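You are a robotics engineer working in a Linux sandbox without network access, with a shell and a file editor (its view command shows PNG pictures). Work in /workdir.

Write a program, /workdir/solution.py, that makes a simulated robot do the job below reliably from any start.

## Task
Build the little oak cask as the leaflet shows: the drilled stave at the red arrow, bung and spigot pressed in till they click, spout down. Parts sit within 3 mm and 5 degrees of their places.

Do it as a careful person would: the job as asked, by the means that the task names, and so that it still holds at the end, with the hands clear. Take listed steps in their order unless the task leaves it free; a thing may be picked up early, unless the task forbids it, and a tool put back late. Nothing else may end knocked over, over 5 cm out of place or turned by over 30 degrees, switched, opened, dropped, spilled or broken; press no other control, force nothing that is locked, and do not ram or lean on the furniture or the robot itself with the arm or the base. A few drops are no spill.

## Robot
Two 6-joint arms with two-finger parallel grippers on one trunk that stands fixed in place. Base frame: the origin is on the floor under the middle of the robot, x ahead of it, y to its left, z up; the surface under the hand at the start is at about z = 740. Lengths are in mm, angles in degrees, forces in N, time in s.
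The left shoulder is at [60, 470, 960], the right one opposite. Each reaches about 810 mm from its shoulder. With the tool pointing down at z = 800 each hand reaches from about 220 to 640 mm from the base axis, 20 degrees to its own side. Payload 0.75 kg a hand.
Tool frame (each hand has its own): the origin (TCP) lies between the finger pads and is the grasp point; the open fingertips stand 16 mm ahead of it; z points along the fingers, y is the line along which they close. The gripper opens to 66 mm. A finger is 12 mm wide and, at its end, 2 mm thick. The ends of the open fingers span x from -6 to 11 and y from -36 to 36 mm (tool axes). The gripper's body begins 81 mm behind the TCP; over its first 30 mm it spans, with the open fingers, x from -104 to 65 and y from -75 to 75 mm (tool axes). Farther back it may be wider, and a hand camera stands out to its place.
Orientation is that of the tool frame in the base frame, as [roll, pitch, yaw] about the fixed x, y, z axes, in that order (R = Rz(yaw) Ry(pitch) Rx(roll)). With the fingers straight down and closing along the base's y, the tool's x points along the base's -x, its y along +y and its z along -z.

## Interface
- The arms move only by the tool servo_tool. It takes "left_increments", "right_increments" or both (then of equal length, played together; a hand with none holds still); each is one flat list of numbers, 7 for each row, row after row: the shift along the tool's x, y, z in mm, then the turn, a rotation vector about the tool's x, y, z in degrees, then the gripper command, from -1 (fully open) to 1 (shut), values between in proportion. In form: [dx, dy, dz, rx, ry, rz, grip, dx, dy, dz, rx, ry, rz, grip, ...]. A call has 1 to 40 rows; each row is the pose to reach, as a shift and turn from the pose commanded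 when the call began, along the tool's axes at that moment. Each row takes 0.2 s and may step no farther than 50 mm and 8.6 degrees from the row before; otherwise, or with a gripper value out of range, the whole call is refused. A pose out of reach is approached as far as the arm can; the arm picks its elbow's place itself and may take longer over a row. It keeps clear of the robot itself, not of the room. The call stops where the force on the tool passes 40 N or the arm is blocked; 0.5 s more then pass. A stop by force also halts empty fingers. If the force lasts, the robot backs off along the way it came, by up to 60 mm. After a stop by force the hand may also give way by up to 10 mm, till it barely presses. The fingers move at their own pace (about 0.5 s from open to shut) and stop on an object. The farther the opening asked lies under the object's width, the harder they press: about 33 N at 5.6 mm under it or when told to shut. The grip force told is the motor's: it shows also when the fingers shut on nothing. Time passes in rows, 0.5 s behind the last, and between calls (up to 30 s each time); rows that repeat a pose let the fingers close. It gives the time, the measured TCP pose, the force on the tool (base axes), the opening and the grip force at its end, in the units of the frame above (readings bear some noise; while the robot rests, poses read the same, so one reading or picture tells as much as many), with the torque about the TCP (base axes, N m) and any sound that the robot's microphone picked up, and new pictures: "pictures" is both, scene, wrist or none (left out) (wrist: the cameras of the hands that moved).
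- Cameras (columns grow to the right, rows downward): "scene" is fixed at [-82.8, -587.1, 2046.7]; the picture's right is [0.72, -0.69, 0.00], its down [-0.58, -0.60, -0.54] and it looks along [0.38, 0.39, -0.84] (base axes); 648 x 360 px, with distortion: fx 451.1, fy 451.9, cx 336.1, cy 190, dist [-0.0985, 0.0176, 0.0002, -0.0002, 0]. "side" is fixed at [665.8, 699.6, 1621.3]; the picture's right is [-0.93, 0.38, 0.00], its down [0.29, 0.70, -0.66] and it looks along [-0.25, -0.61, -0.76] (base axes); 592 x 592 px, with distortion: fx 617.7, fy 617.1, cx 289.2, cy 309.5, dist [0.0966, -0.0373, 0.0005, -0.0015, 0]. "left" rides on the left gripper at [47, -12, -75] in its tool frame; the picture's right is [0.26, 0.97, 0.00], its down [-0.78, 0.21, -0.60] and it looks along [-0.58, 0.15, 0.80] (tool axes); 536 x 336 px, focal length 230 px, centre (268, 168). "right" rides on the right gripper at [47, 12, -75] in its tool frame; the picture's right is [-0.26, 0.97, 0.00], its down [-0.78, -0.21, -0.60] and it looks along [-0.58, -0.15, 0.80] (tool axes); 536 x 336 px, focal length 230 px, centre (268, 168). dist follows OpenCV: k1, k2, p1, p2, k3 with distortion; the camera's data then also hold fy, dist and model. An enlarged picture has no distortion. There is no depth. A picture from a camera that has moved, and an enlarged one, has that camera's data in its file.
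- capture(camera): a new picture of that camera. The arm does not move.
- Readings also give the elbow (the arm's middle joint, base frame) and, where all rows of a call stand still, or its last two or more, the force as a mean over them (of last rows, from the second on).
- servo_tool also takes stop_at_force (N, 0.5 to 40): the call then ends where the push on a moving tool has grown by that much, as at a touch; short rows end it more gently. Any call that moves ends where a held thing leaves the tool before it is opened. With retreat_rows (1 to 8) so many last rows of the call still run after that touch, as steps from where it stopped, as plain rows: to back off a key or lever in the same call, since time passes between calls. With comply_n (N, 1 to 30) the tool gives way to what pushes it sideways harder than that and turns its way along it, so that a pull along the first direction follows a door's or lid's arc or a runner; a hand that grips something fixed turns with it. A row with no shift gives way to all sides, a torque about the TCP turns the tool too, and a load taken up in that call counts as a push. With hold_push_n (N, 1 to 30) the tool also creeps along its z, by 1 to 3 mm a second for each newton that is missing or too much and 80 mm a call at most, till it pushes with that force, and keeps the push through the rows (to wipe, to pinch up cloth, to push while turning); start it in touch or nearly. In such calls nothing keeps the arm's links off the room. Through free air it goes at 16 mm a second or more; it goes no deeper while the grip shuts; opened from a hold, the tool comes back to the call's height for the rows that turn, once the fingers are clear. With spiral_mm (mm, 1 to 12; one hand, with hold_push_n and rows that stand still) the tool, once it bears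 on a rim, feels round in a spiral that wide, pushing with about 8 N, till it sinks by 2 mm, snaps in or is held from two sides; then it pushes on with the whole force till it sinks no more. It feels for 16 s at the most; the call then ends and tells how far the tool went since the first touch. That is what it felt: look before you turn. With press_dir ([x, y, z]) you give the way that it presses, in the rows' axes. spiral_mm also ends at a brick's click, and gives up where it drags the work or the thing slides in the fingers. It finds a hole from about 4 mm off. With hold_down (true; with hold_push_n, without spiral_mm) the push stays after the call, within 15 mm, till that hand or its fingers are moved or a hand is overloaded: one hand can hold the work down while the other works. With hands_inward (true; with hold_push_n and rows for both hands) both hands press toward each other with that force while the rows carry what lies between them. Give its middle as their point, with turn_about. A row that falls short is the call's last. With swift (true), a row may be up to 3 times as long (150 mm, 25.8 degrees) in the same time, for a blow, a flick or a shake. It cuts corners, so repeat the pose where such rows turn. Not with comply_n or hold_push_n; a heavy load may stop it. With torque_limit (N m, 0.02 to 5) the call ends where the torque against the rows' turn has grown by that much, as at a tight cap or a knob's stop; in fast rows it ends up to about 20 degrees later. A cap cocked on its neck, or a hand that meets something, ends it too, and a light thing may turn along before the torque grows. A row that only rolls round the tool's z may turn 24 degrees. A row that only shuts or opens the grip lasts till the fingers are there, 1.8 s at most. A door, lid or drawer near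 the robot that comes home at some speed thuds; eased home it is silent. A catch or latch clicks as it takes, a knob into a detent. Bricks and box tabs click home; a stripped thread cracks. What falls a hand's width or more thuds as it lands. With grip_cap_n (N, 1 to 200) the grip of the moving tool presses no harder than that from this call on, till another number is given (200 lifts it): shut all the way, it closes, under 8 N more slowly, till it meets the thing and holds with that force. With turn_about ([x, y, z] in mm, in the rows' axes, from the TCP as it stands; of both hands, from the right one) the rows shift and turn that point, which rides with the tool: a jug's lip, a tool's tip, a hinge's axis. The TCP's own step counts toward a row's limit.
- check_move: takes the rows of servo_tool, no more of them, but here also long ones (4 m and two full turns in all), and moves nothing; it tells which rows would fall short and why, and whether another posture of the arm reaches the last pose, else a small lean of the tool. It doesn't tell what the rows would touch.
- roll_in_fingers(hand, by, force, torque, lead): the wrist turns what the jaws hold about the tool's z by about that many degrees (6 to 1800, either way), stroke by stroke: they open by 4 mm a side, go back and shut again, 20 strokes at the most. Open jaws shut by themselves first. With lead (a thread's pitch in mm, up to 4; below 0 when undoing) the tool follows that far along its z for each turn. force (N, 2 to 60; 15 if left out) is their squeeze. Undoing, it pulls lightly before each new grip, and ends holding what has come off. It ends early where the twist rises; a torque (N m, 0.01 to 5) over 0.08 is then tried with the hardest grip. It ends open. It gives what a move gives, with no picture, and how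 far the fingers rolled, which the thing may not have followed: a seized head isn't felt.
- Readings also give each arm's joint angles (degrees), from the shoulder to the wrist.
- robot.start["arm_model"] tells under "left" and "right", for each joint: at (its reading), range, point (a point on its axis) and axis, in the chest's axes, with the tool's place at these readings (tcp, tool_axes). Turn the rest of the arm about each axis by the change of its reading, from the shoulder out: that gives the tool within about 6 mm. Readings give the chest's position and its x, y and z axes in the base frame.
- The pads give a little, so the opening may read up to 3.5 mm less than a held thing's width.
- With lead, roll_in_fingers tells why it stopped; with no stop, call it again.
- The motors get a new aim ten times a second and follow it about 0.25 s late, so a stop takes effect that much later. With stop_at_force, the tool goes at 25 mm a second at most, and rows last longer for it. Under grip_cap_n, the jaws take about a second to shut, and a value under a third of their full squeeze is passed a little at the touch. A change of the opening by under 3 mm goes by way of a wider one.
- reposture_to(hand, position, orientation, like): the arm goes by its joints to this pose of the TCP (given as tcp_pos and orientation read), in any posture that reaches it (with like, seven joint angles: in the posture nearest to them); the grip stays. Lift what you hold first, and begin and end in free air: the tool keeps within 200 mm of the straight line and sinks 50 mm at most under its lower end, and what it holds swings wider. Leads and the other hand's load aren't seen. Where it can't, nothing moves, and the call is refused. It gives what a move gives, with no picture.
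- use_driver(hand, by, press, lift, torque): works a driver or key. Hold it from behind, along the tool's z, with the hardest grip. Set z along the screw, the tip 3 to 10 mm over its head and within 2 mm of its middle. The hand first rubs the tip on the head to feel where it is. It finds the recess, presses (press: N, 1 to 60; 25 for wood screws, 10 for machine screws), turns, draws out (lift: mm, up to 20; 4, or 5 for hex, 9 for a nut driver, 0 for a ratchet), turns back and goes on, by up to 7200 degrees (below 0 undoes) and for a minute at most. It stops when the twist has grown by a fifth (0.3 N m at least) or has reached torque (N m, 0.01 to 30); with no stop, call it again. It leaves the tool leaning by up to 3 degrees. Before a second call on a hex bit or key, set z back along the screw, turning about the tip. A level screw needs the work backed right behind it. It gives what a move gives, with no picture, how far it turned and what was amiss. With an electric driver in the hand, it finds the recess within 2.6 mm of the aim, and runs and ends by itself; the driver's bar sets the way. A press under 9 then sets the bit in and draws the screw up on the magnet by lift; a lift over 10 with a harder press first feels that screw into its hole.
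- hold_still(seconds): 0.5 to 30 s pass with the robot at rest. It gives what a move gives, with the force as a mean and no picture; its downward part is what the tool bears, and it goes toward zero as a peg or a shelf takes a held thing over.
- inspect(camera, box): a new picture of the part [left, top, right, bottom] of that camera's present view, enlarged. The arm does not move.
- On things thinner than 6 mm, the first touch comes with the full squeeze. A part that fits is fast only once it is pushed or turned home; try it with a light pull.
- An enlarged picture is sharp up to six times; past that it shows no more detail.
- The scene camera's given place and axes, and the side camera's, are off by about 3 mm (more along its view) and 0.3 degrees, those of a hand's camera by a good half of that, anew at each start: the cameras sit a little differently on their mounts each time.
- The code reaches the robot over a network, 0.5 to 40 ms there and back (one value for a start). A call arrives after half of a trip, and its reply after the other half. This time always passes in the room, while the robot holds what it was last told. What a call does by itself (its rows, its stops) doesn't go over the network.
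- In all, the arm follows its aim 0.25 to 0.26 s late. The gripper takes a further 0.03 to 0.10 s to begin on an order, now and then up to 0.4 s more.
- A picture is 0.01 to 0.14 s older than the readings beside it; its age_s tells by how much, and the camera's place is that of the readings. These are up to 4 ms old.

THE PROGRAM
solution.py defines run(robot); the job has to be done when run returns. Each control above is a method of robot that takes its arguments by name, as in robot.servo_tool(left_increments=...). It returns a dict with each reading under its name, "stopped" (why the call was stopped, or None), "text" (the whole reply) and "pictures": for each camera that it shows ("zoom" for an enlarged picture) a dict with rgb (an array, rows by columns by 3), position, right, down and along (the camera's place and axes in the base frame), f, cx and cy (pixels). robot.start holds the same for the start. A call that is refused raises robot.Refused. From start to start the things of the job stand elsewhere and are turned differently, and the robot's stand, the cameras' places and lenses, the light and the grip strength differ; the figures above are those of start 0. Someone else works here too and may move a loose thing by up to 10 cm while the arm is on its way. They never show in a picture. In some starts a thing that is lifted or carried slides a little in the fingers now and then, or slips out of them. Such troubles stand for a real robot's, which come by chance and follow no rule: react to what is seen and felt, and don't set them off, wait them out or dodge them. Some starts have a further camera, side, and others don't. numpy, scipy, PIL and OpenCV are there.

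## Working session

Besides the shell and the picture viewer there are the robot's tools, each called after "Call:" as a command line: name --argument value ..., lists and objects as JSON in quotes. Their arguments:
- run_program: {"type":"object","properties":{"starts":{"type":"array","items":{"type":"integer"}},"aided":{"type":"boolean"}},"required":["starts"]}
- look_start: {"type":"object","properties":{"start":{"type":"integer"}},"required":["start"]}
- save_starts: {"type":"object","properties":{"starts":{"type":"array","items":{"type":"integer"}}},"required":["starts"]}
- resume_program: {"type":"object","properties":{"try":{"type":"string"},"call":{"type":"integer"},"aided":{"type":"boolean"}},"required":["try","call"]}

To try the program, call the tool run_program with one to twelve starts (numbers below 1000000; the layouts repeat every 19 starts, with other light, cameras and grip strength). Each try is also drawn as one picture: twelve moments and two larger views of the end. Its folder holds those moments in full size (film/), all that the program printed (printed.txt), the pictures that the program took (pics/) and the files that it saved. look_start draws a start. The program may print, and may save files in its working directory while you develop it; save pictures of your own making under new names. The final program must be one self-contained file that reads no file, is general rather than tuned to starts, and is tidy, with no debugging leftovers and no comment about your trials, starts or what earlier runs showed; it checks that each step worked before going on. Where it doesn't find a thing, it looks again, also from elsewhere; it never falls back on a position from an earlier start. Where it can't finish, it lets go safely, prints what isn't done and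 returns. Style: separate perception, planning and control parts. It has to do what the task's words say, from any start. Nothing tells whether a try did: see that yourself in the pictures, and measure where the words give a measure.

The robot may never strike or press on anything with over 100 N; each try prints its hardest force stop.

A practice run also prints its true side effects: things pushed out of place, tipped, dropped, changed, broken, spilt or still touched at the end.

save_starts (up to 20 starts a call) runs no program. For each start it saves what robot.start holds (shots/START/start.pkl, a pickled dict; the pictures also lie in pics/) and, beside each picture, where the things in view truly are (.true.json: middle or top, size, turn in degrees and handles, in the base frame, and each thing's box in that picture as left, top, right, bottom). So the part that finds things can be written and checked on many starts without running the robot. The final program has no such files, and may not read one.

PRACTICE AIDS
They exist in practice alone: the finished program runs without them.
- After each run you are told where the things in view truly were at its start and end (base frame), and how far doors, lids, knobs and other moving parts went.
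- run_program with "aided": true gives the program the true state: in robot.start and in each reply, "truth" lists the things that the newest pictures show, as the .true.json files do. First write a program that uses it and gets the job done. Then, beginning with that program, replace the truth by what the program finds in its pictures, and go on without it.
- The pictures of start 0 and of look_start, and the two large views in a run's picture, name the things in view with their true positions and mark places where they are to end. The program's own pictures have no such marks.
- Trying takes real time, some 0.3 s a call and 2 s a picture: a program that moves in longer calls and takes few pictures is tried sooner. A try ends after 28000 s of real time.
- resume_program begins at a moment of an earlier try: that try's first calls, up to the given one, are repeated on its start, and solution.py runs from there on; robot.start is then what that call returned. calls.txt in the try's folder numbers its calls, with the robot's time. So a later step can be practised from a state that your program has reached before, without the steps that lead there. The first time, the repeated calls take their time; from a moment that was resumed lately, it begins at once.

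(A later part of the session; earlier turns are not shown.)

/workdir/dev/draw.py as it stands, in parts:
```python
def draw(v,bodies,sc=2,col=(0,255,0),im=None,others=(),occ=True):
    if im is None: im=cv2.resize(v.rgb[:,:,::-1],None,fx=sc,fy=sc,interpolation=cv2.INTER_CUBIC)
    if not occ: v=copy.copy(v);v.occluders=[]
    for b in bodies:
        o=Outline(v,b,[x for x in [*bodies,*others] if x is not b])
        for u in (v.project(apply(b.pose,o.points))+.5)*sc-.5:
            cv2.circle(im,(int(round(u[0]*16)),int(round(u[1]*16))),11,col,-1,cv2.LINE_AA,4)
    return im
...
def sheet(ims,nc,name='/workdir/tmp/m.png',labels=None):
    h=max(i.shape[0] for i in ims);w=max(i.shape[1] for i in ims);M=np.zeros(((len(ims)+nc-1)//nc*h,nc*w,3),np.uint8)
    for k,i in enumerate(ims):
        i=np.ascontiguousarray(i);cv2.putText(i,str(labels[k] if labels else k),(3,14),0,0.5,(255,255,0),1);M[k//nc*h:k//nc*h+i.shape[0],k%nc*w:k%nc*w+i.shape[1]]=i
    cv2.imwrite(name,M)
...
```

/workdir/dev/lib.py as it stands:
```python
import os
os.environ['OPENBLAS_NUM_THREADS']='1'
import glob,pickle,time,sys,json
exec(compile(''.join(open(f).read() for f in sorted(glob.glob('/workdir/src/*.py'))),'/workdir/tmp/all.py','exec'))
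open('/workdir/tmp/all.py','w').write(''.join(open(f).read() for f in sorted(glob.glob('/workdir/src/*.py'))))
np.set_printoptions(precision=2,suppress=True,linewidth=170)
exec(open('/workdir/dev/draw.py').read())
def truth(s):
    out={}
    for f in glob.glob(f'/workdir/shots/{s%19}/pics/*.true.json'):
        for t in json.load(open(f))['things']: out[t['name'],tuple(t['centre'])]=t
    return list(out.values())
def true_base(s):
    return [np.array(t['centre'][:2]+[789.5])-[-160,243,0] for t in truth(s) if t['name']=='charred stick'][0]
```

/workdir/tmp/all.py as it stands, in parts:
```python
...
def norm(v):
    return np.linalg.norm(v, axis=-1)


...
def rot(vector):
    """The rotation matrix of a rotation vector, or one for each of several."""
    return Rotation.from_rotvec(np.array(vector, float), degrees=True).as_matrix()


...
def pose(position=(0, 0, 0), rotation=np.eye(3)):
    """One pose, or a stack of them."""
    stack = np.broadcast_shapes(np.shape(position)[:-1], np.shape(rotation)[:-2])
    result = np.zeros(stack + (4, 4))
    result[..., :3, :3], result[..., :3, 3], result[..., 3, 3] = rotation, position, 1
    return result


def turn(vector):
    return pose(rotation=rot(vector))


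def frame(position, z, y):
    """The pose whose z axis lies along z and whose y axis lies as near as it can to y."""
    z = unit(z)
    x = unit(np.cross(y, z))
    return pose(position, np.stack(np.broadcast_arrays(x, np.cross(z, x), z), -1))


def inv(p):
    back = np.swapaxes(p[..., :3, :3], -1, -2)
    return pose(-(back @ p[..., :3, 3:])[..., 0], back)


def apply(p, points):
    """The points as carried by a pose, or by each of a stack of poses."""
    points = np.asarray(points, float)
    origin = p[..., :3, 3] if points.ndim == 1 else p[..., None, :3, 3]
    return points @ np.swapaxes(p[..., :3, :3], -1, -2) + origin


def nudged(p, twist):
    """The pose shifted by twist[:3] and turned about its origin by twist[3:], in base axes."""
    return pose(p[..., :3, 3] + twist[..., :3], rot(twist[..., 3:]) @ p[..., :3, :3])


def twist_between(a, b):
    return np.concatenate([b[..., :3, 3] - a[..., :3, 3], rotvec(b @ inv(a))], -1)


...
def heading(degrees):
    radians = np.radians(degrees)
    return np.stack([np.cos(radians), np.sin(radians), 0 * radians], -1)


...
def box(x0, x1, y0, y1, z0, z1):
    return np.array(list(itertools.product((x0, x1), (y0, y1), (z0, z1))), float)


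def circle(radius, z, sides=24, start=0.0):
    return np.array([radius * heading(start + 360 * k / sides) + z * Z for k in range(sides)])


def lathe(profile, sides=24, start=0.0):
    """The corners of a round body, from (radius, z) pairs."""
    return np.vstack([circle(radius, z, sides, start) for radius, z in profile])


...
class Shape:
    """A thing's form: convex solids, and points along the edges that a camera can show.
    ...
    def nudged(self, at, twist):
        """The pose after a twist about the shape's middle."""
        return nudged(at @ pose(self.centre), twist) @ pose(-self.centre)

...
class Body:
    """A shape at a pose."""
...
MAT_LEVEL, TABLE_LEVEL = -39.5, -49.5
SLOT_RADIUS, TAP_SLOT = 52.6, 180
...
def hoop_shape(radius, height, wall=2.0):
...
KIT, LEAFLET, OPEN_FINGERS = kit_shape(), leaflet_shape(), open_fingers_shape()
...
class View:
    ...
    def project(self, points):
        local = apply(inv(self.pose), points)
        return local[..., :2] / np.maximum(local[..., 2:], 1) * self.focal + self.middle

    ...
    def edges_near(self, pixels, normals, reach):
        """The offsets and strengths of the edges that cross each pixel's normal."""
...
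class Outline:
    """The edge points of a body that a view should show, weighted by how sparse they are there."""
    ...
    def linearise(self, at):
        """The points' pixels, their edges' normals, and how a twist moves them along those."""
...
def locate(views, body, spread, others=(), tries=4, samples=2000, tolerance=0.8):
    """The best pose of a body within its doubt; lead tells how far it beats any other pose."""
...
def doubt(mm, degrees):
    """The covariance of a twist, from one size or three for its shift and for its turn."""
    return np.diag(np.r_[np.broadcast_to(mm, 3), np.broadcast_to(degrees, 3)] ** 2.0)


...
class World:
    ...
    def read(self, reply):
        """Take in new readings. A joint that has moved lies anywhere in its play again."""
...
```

View /workdir/tmp/m.png

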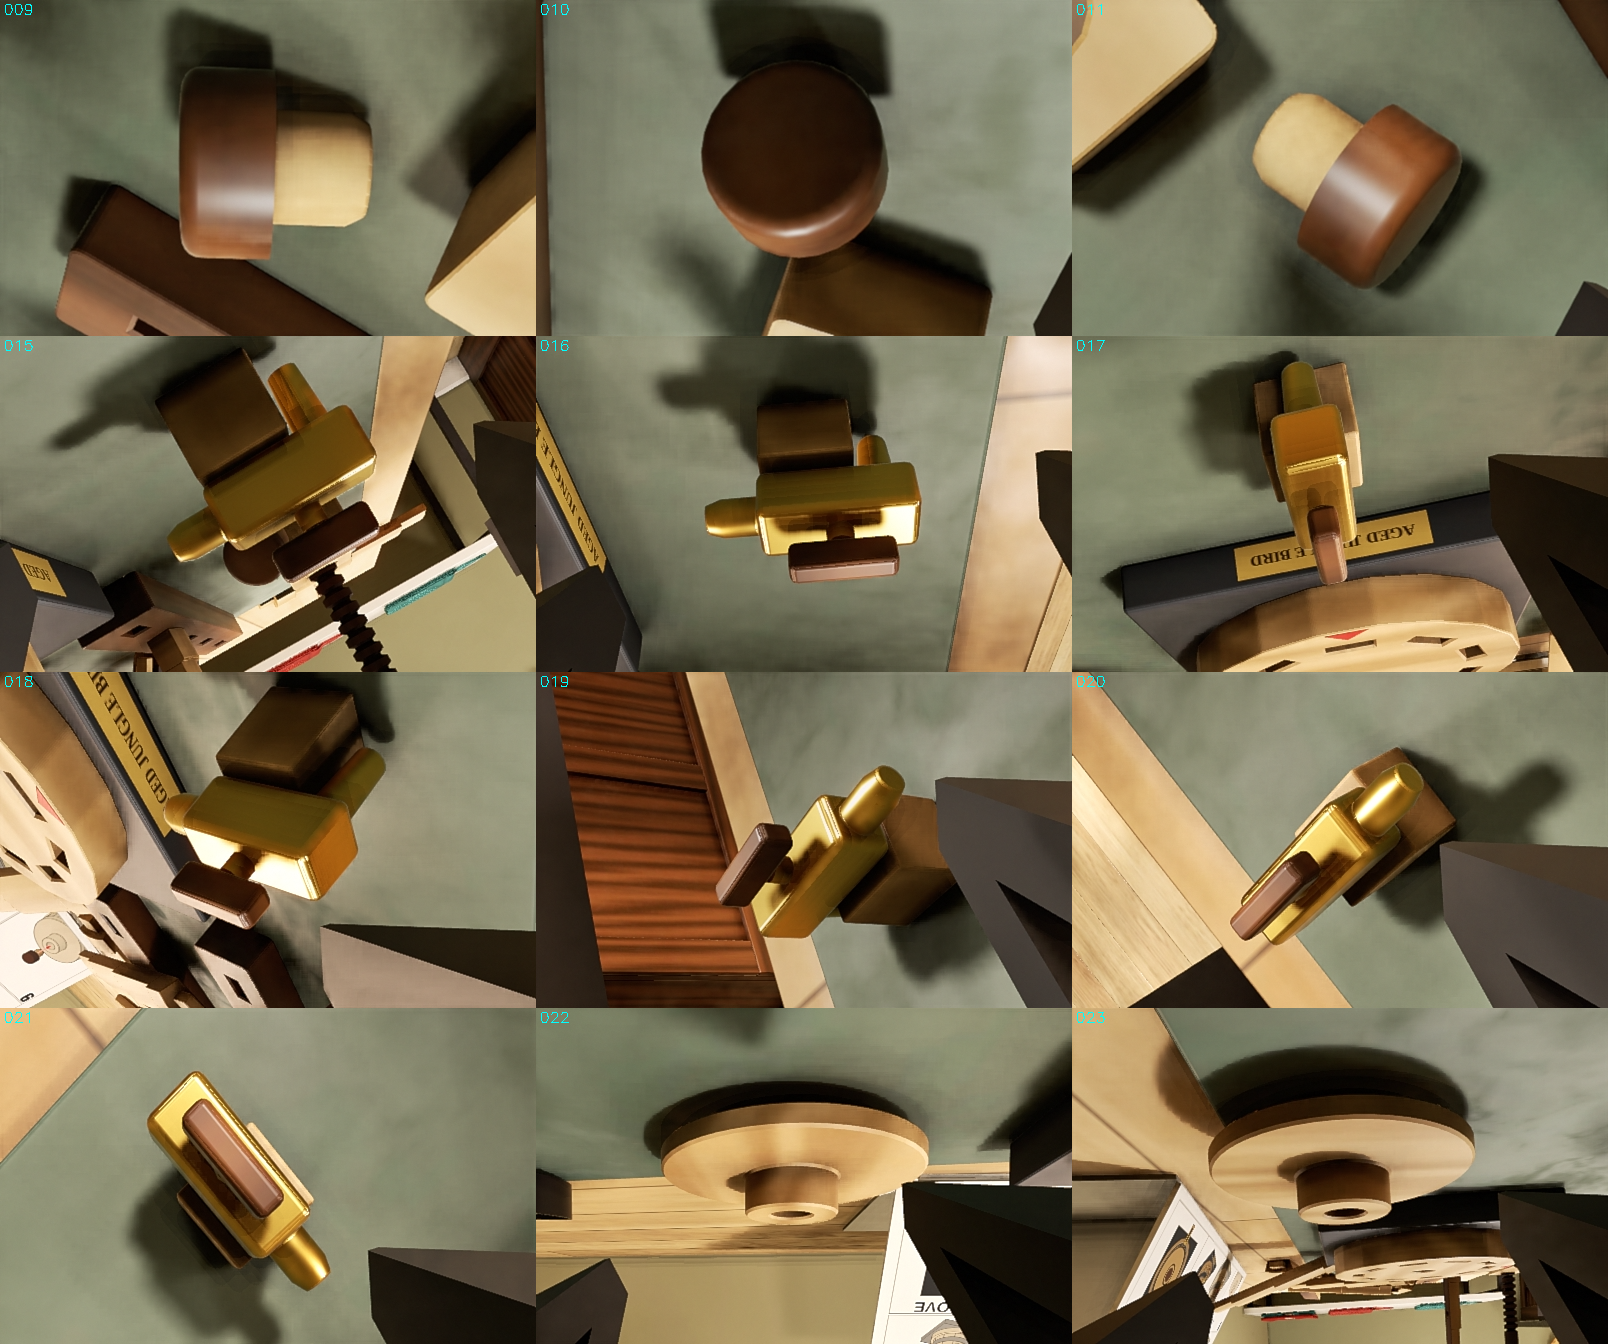

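```bash
cd /workdir && cat > dev/shapefit.py <<'E'
# multi-view edge fit with shape parameters (development only); needs dev/lib.py
def tagged(run,tag): return [v for v in map(load_view,sorted(glob.glob(run+'/v*.pkl'))) if v.d['tag'] in tag.split(',')]
def bundle(views,make,par,free,poses,others=(),iters=4,r=4,cam=(1.,.25),fixed=(),pprior=3.,tol=.8,quiet=False):
    p0=[v.pose.copy() for v in views]
    for it in range(iters):
        sh=make(par);bodies=[Body('',s,p) for s,p in zip(sh,poses)];dP=[]
        for k in free:
            row=[]
            for a,b in zip(sh,make(dict(par,**{k:par[k]+0.01}))):
                dd,j=cKDTree(np.c_[b.points,np.abs(b.tangents)*2]).query(np.c_[a.points,np.abs(a.tangents)*2])
                d=b.points[j]-a.points;d-=a.tangents*(d*a.tangents).sum(1)[:,None];d[norm(d)>0.05]=0;row.append(d/0.01)
            dP.append(row)
        nv,nb,nf=len(views),len(bodies),len(free);n=6*nv+6*nb+nf;Js,Ds,Ws,Gs=[],[],[],[]
        for a,v in enumerate(views):
            for c,b in enumerate(bodies):
                o=Outline(v,b,[x for x in [*bodies,*others] if x is not b])
                if not len(o.points):continue
                i=cKDTree(b.shape.points).query(o.points)[1]
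                u,nn,S=o.linearise(b.pose);g=S[:,:3];P=apply(b.pose,o.points);D,W=v.edges_near(u,nn,r);J=np.zeros((len(i),n))
                J[:,6*a:6*a+6]=-np.c_[g,np.radians(np.cross(P-v.eye,g))]
                J[:,6*nv+6*c:6*nv+6*c+6]=np.c_[g,np.radians(np.cross(P-b.pose[:3,3],g))]
                for f in range(nf):J[:,6*nv+6*nb+f]=((dP[f][c][i]@b.pose[:3,:3].T)*g).sum(1)
                Js.append(J);Ds.append(D);Ws.append(W);Gs.append(o.weights)
        H=np.zeros(n);g0=np.zeros(n)
        for a,v in enumerate(views):
            H[6*a:6*a+6]=1/np.repeat(cam,3)**2;g0[6*a:6*a+6]=H[6*a:6*a+6]*twist_between(v.pose,p0[a])
        H[6*nv:6*nv+6*nb]=1/5**2;H[6*nv+6*nb:]=1/pprior**2
        for c,dofs in fixed:H[6*nv+6*c+np.array(dofs)]=1e6
        J,D,W,G=np.vstack(Js),np.vstack(Ds),np.vstack(Ws),np.concatenate(Gs);th=np.zeros(n)
        for s in np.geomspace(r/2.5,tol,7):
            w=W*np.exp(-.5*((D-(J@th)[:,None])/s)**2);w*=(G/(w.sum(1)+.15)/s**2/2)[:,None]
            th=np.linalg.solve((J.T*w.sum(1))@J+np.diag(H),J.T@(w*D).sum(1)+g0)
        sc=(W*np.exp(-.5*((D-(J@th)[:,None])/1.)**2)).max(1)
        for a,v in enumerate(views):v.pose=nudged(v.pose,th[6*a:6*a+6])
        for c in range(nb):poses[c]=nudged(poses[c],th[6*nv+6*c:6*nv+6*c+6])
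        for f,k in enumerate(free):par[k]+=th[6*nv+6*nb+f]
        if not quiet and it==iters-1:print(round(sc.mean(),3),{k:round(float(par[k]),2) for k in free})
    return [Body('',s,p) for s,p in zip(make(par),poses)]
def crop(v,im,body,sc,m=12):
    u=(v.project(apply(body.pose,body.shape.corners))+.5)*sc;lo=np.maximum(u.min(0)-m,0).astype(int);hi=(u.max(0)+m).astype(int)
    return im[lo[1]:hi[1],lo[0]:hi[0]]
E
cat > tmp/s1.py <<'E'
exec(open('dev/lib.py').read());exec(open('dev/shapefit.py').read())
V=tagged('runs/012_start4','tap');kit=V[0].d['things'][0][1]
def mk(p):
    solids=[box(-p['tx'],p['tx'],-p['ty'],p['ty'],-p['tl'],0)]
    zs=[0,p['z1'],p['z2'],p['z3'],p['z4']]
    for k in range(4):
        R=p[f'r{k}'];a=p['a']
        sec=np.vstack([R*heading(np.linspace(-a,a,7))-SLOT_RADIUS*X,[[p['xi'],-p['yi'],0],[p['xi'],p['yi'],0]]])
        solids.append(np.vstack([sec+zs[k]*Z,sec+zs[k+1]*Z]))
    marks=[(apply(pose([p['xr'],0,p['h']],rot(90*Y)),circle(p['ro'],0,20)),X),(apply(pose([p['xr'],0,p['h']],rot(90*Y)),circle(p['ri'],0,16)),X),(apply(pose([p['xi'],0,p['h']],rot(90*Y)),circle(p['rh'],0,16)),-X)]
    return [Shape(solids,marks,spacing=2)]
par=dict(tx=3.6,ty=9,tl=14,z1=18,z2=73,z3=123,z4=150,r0=63,r1=60.5,r2=58,r3=55.5,a=17,xi=-7,yi=14.2,xr=8.4,h=55,ro=9,ri=5.5,rh=5.5)
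at=kit@pose([-70.5+1,190,MAT_LEVEL+18],rot(180*Z))
K=Body('kit',KIT,kit)
b=Body('',mk(par)[0],at);f=locate(V,b,doubt(1.5,[2,2,2]),[K]);print(f.score,f.share,(inv(kit)@f.pose))
B=bundle(V,mk,par,['h'],[f.pose],[K],r=9)
B=bundle(V,mk,par,[k for k in par if k not in('tx','ty','tl','r0')],[B[0].pose],[K],r=5,iters=5)
print(inv(kit)@B[0].pose)
sheet([crop(v,draw(v,B,2.6,others=[K]),B[0],2.6) for v in V],3)
E
python3 tmp/s1.py
```

```text
476.3425748739924 0.49931191723613394 [[ -1.    -0.01   0.   -69.58]
 [  0.01  -1.    -0.   190.74]
 [  0.    -0.     1.   -20.97]
 [  0.     0.     0.     1.  ]]
0.522 {'h': 55.4}
0.591 {'z1': 16.37, 'z2': 72.43, 'z3': 122.86, 'z4': 149.33, 'r1': 60.16, 'r2': 57.3, 'r3': 54.45, 'a': 17.48, 'xi': -7.12, 'yi': 14.22, 'xr': 6.99, 'h': 54.08, 'ro': 9.49, 'ri': 4.91, 'rh': 5.6}
[[ -1.    -0.01   0.   -69.89]
 [  0.01  -1.    -0.   191.14]
 [  0.    -0.     1.   -20.98]
 [  0.     0.     0.     1.  ]]
```

View /workdir/tmp/m.png

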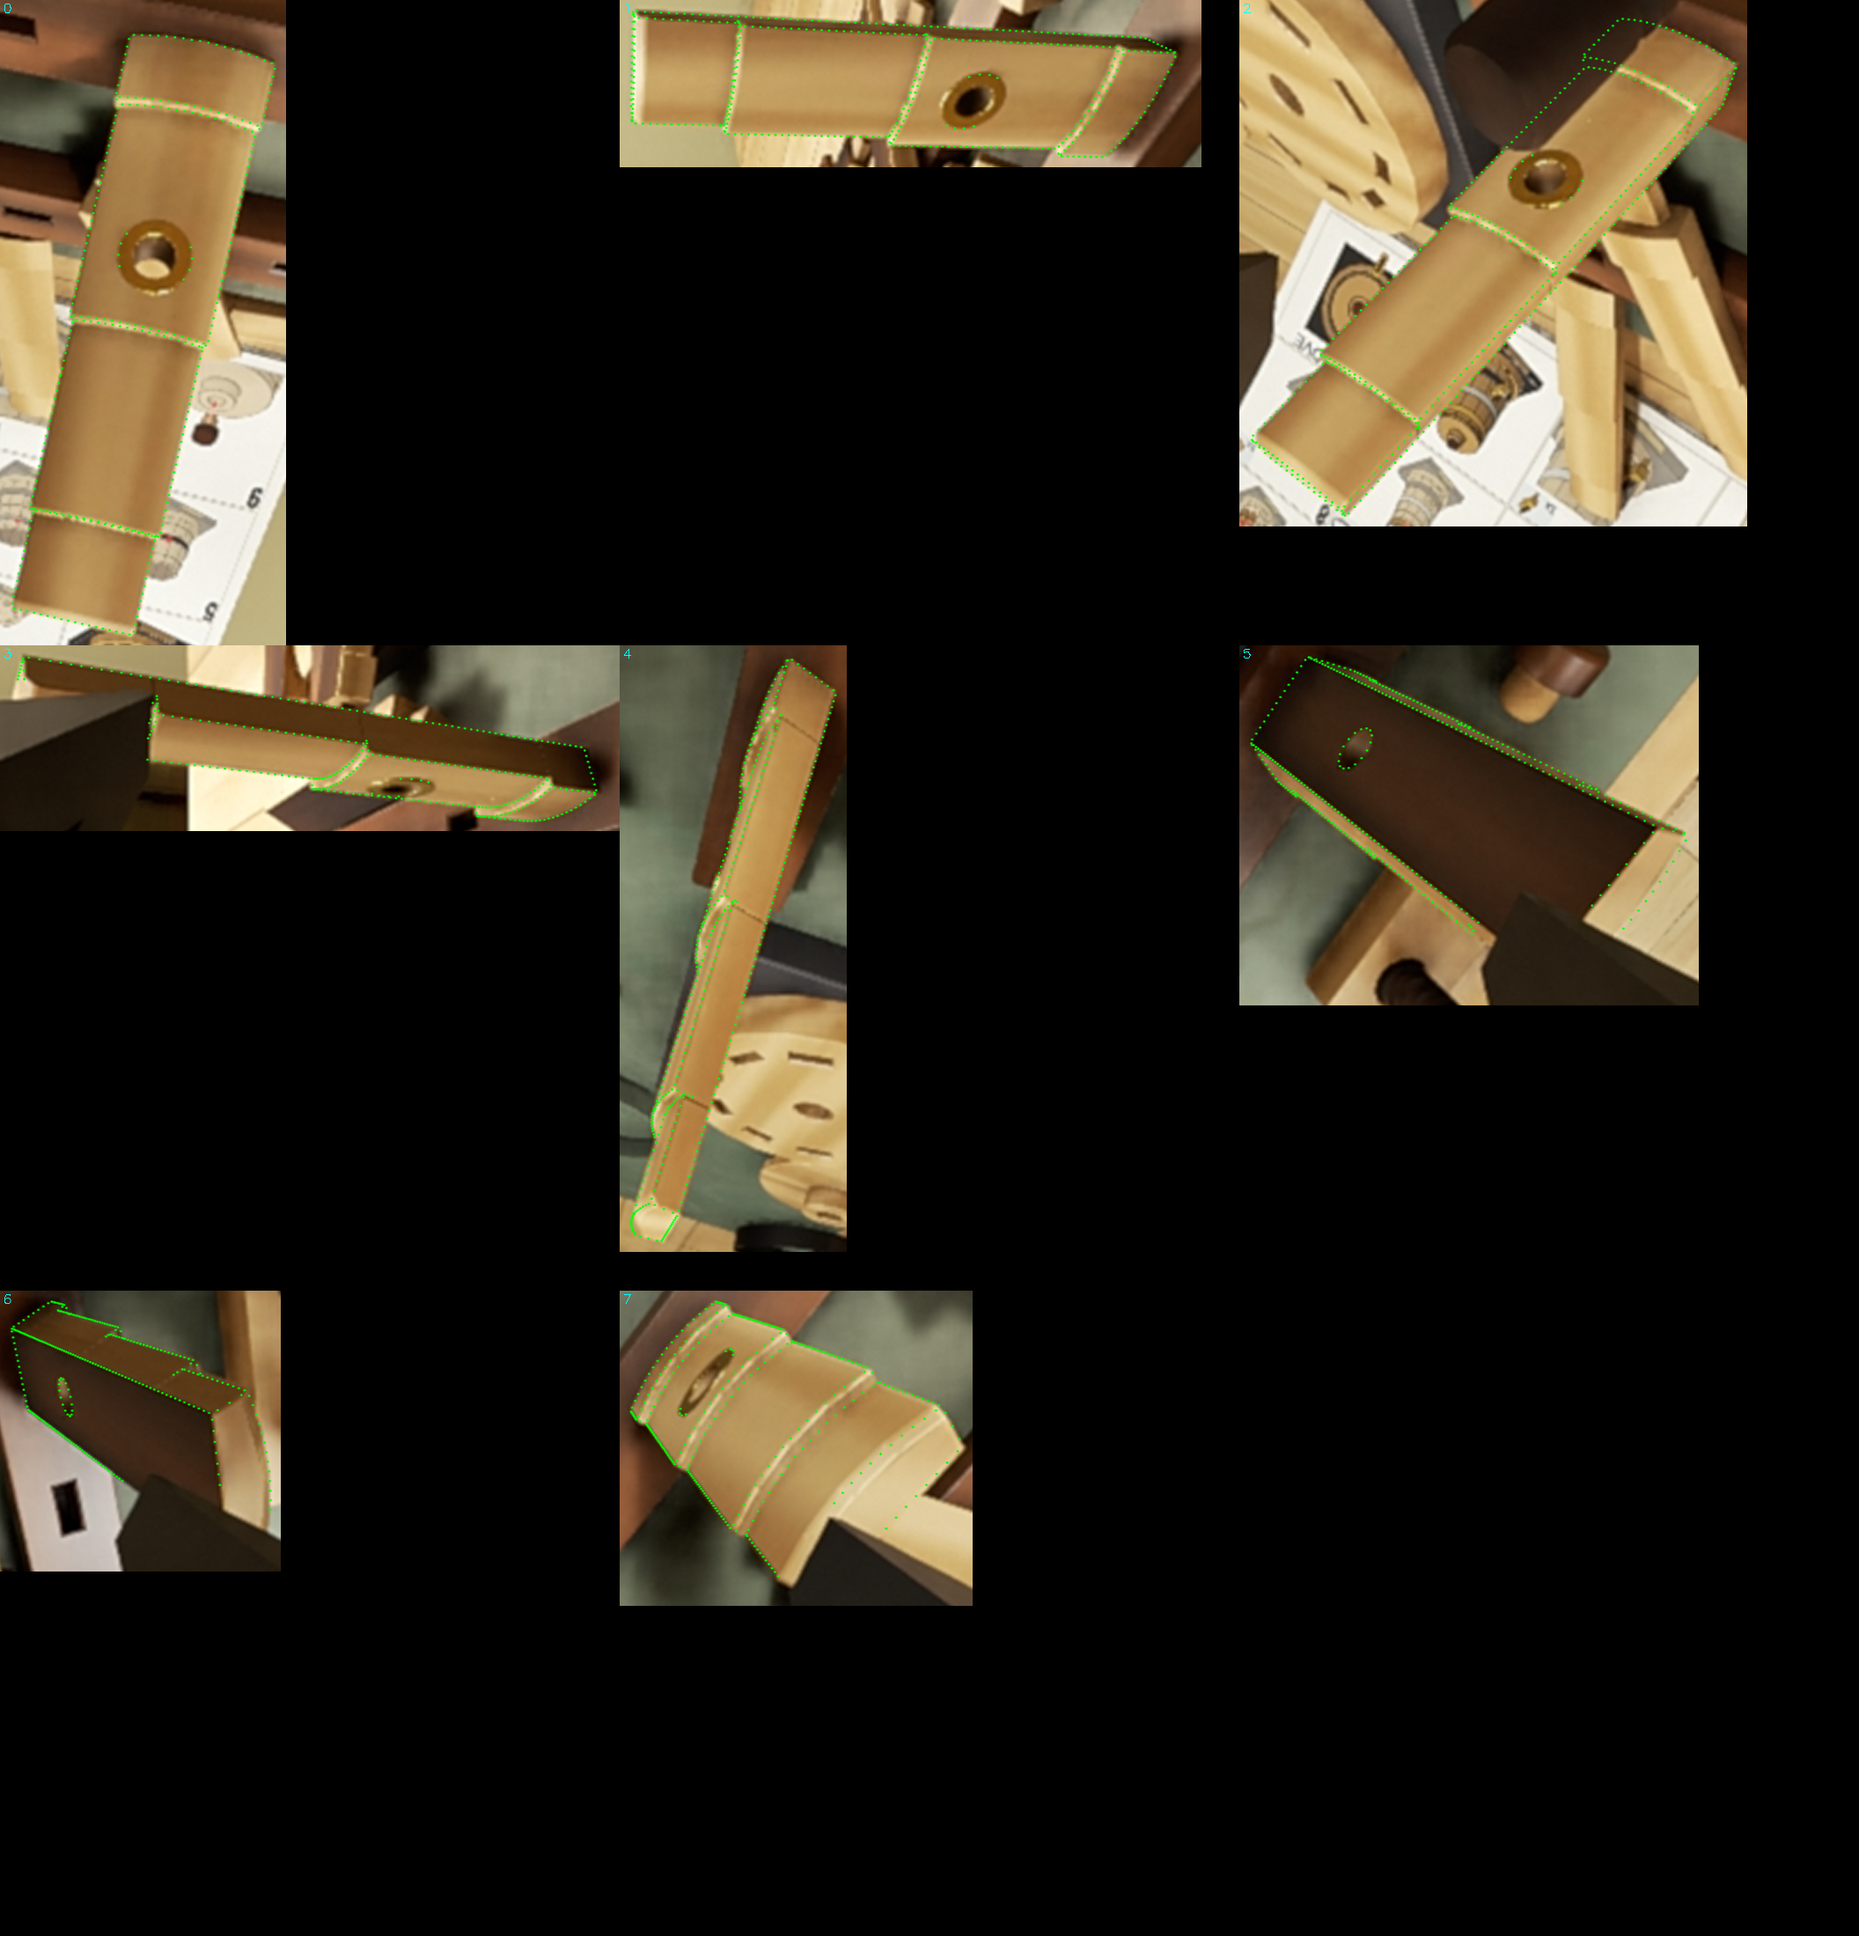

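```bash
cd /workdir && cat > tmp/s2.py <<'E'
exec(open('dev/lib.py').read());exec(open('dev/shapefit.py').read())
run='runs/012_start4'
V=tagged(run,'spigot');kit=V[0].d['things'][0][1];ims=[]
def mk(p):
    plug=apply(turn(90*Y),lathe([(p['pr'],0),(p['pr'],p['p1']),(p['pr2'],p['p2'])],20))
    sp=Shape([box(-p['L'],0,-p['w'],p['w'],-p['hb'],p['ht']),plug,box(-p['hx0'],-p['hx1'],-p['hw'],p['hw'],p['hz0'],p['hz1']),lathe([(p['sr'],-p['hb']),(p['sr2'],-p['sl'])],16)-p['sx']*X,lathe([(p['nr'],p['ht']),(p['nr'],p['hz0'])],12)-(p['hx0']+p['hx1'])/2*X],spacing=1.5)
    return [sp,Shape([box(p['bx0'],p['bx1'],p['by0'],p['by1'],MAT_LEVEL,p['bz'])],spacing=1.5)]
par=dict(pr=5,p1=7,p2=13,pr2=3.7,L=39,w=7,hb=8,ht=8,hx0=33,hx1=7,hw=3,hz0=14,hz1=22,sr=4,sr2=3.5,sl=25,sx=31,nr=3,bx0=-159,bx1=-135,by0=-9,by1=11,bz=-19.5)
sh=mk(par);b=Body('',sh[0],kit@pose([-135,0,-11]));f=locate(V,b,doubt(3,[1,1,3]),[],tolerance=2);print(f.score,f.share,(inv(kit)@f.pose)[:3,3])
P=[f.pose,kit.copy()];free=[k for k in par if k not in('nr',)]
B=bundle(V,mk,par,free,P,r=14,iters=3,fixed=[(1,range(6))],tol=2)
B=bundle(V,mk,par,free,P,r=6,iters=4,fixed=[(1,range(6))],tol=1.2)
print(inv(kit)@B[0].pose)
ims+=[crop(v,draw(v,B,1.2),B[0],1.2,30) for v in V[:6]]
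V=tagged(run,'bung')
def mk(p): return [Shape([lathe([(p['r0'],-p['l']),(p['r1'],-p['l1']),(p['r2'],0)],24),lathe([(p['R'],0),(p['R'],p['h1']),(p['R2'],p['h'])],32)],spacing=1.2)]
par=dict(r0=6.5,l=15,l1=12.5,r1=8.3,r2=8.3,R=13.5,h1=12,R2=11.5,h=14)
best=None
for az in(-118,62,-28,152):
    b=Body('',mk(par)[0],kit@frame(np.array([381,166,762])-[518,30,789.5],heading(az)*.91+.41*Z,Z));f=locate(V,b,doubt(2,5),[],tolerance=1.5)
    if best is None or f.score>best.score:best=f
P=[best.pose];print(best.share)
B=bundle(V,mk,par,list(par),P,r=7,iters=5,tol=1.2)
ims+=[crop(v,draw(v,B,1.2),B[0],1.2) for v in V]
V=tagged(run,'lid')
def mk(p): return [Shape([lathe([(p['u'],-p['ul']),(p['u'],0)],32),lathe([(p['R'],0),(p['R'],p['t']-p['c']),(p['R']-p['c'],p['t'])],48),lathe([(p['b'],p['t']),(p['b'],p['h'])],32)],[(circle(p['hole'],p['h'],20),Z)],spacing=2)]
par=dict(u=43,ul=9,R=55,t=8,c=.8,b=19,h=23,hole=9)
b=Body('',mk(par)[0],kit@pose(np.array([582,-143,759])-[518,30,789.5]));f=locate(V,b,doubt(2,.5),[],tolerance=1.5);P=[f.pose]
B=bundle(V,mk,par,['R','t','b','h','hole'],P,r=7,iters=5,tol=1.);print((inv(kit)@P[0])[:3,3])
ims+=[crop(v,draw(v,B,1.2),B[0],1.2) for v in V[:3]]
sheet(ims,4)
E
python3 tmp/s2.py
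```

```text
327.5251954011817 0.47113106186797726 [-134.83   -0.32   -8.49]
0.451 {'pr': 4.73, 'p1': 9.64, 'p2': 12.99, 'pr2': 3.66, 'L': 39.1, 'w': 7.22, 'hb': 7.06, 'ht': 7.82, 'hx0': 32.24, 'hx1': 7.06, 'hw': 2.69, 'hz0': 13.87, 'hz1': 21.73, 'sr': 4.88, 'sr2': 3.82, 'sl': 23.84, 'sx': 30.94, 'bx0': -159.53, 'bx1': -135.66, 'by0': -11.66, 'by1': 11.56, 'bz': -18.22}
0.52 {'pr': 4.79, 'p1': 9.58, 'p2': 13.03, 'pr2': 3.8, 'L': 39.09, 'w': 7.45, 'hb': 7.11, 'ht': 7.75, 'hx0': 32.13, 'hx1': 7.02, 'hw': 2.67, 'hz0': 13.76, 'hz1': 21.68, 'sr': 4.84, 'sr2': 3.86, 'sl': 23.82, 'sx': 30.96, 'bx0': -159.22, 'bx1': -135.55, 'by0': -11.66, 'by1': 11.96, 'bz': -17.59}
[[   1.     -0.     -0.   -134.73]
 [   0.      1.      0.     -0.05]
 [   0.     -0.      1.     -9.6 ]
 [   0.      0.      0.      1.  ]]
0.14353517116883538
0.108 {'r0': 6.74, 'l': 16.04, 'l1': 14.34, 'r1': 8.19, 'r2': 8.2, 'R': 13.55, 'h1': 11.48, 'R2': 11.66, 'h': 13.7}
0.602 {'R': 55.92, 't': 7.03, 'b': 20.24, 'h': 22.58, 'hole': 8.96}
[  64.32 -172.92  -31.53]
```

View /workdir/tmp/m.png

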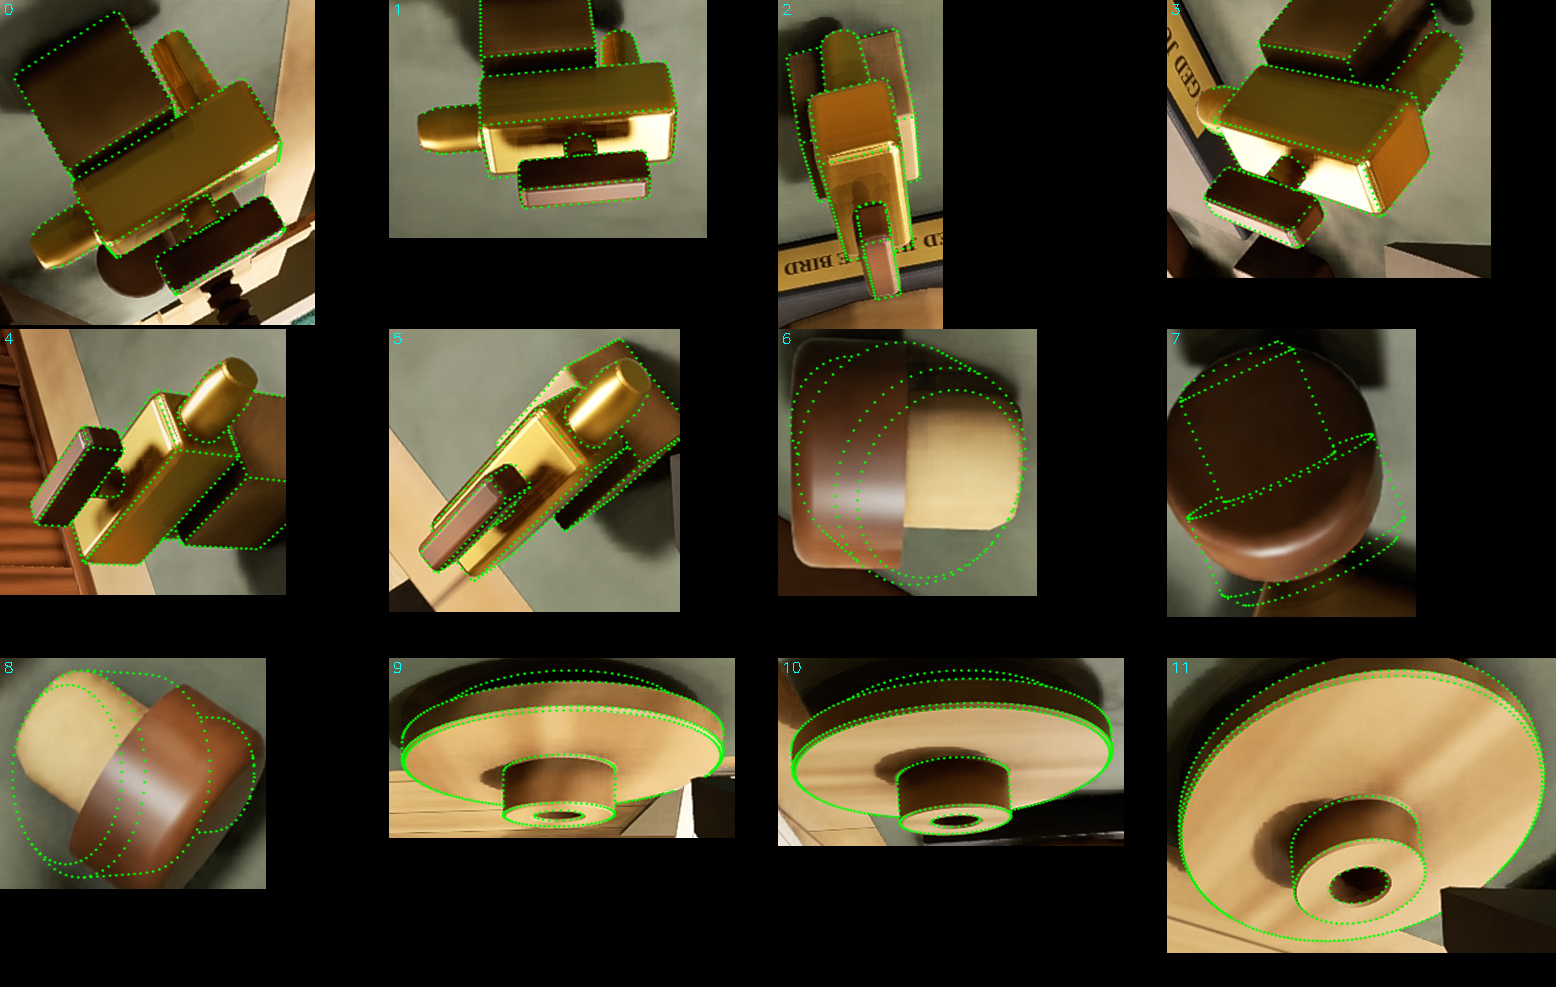

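```bash
cd /workdir && cat > tmp/s3.py <<'E'
exec(open('dev/lib.py').read());exec(open('dev/shapefit.py').read())
ims=[]
for s in (4,1):
    run=f'runs/012_start{s}';base=true_base(s);T={t['name']:t for t in truth(s)};c=lambda n:np.array(T[n]['centre'])-base
    V=tagged(run,'bung');kit=V[0].d['things'][0][1]
    def mk(p): return [Shape([lathe([(p['r0'],-p['l']),(p['r1'],-p['l1']),(p['r2'],0)],24),lathe([(p['R'],0),(p['R'],p['h1']),(p['R2'],p['h'])],32)],spacing=1.2)]
    par=dict(r0=6.5,l=15,l1=12.5,r1=8.3,r2=8.3,R=13.5,h1=12,R2=11.5,h=14)
    fs=[locate(V,Body('',mk(par)[0],kit@frame(c('cork bung'),d,X)),doubt(2,6),[],tolerance=1.5) for d in [heading(az)*.91+.41*Z for az in range(-135,-44,15)]+[Z]]
    P=[max(fs,key=lambda f:f.score).pose]
    B=bundle(V,mk,par,list(par),P,r=7,iters=5,tol=1.2)
    if s==4:ims+=[crop(v,draw(v,B,1.2),B[0],1.2) for v in V]
    V=tagged(run,'lid')
    def mk(p): return [Shape([lathe([(p['u'],-p['ul']),(p['u'],0)],32),lathe([(p['R'],0),(p['R'],p['t']-p['c']),(p['R']-p['c'],p['t'])],48),lathe([(p['b'],p['t']),(p['b'],p['h'])],32)],[(circle(p['hole'],p['h'],20),Z)],spacing=2)]
    par=dict(u=38,ul=8,R=55,t=8,c=.8,b=20,h=23,hole=9)
    b=Body('',mk(par)[0],kit@pose(c('cask lid')-8*Z));f=locate(V,b,doubt(2,.5),[],tolerance=1.5);P=[f.pose]
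    B=bundle(V,mk,par,['R','t','b','h','hole'],P,r=5,iters=5,tol=1.);print((inv(kit)@P[0])[:3,3],c('cask lid'))
    for n,R,H in(('iron hoop',63,20),('steel hoop',60.5,16),('brass hoop',58,16)):
        V=tagged(run,n)
        def mk(p): return [hoop_shape(p['R'],p['H'],p['w'])]
        par=dict(R=R,H=H,w=2.2)
        b=Body('',mk(par)[0],kit@pose(c(n)-H/2*Z));f=locate(V,b,doubt(2,[5,5,.1]),[],tolerance=1.5);P=[f.pose]
        B=bundle(V,mk,par,list(par),P,r=4,iters=5,tol=.7);print(n,(inv(kit)@P[0]@pose(H/2*Z))[:3,3]-c(n))
        if s==4:ims+=[crop(v,draw(v,B,1.2),B[0],1.2) for v in V[:2]]
    V=tagged(run,'stick')
    def mk(p): return [Shape([lathe([(p['r'],0),(p['r'],p['h'])],20)],spacing=1.5)]
    par=dict(r=8.5,h=120);K=Body('',KIT,kit)
    f=locate(V,Body('',mk(par)[0],kit@pose(c('charred stick')-60*Z)),doubt(2,[2,2,.1]),[K]);P=[f.pose]
    B=bundle(V,mk,par,['r'],P,[K],r=4);print((inv(kit)@P[0])[:3,3])
    if s==4:ims+=[crop(v,draw(v,B,1.5,others=[K]),B[0],1.5) for v in V]
sheet(ims,4)
E
python3 tmp/s3.py
```

```text
0.546 {'r0': 6.91, 'l': 15.03, 'l1': 12.12, 'r1': 8.49, 'r2': 8.55, 'R': 13.96, 'h1': 11.55, 'R2': 12.33, 'h': 14.15}
0.622 {'R': 54.84, 't': 6.98, 'b': 19.87, 'h': 22.27, 'hole': 8.79}
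[  62.42 -175.24  -29.13] [  64.  -173.   -23.5]
0.777 {'R': 62.22, 'H': 19.77, 'w': 1.94}
iron hoop [-1.98 -3.52  1.79]
0.696 {'R': 59.94, 'H': 15.72, 'w': 2.22}
steel hoop [-1.13 -2.52  2.08]
0.818 {'R': 57.23, 'H': 15.61, 'w': 2.18}
brass hoop [-0.62 -3.07  2.82]
0.576 {'r': 8.72}
[-161.17  242.92  -36.13]
0.418 {'r0': 8.34, 'l': 12.36, 'l1': 12.2, 'r1': 8.55, 'r2': 8.7, 'R': 13.81, 'h1': 12.42, 'R2': 11.68, 'h': 14.01}
0.659 {'R': 55.29, 't': 7.05, 'b': 20.07, 'h': 22.55, 'hole': 8.93}
[  23.23 -228.77  -30.6 ] [  24.  -227.   -23.5]
0.804 {'R': 62.21, 'H': 19.77, 'w': 1.97}
iron hoop [-1.8  -3.33  1.79]
0.784 {'R': 60.12, 'H': 16.0, 'w': 2.17}
steel hoop [-0.8  -1.48  1.21]
0.732 {'R': 57.36, 'H': 15.79, 'w': 2.12}
brass hoop [-1.49 -2.2   2.28]
0.551 {'r': 8.84}
[-161.    242.78  -35.17]
```

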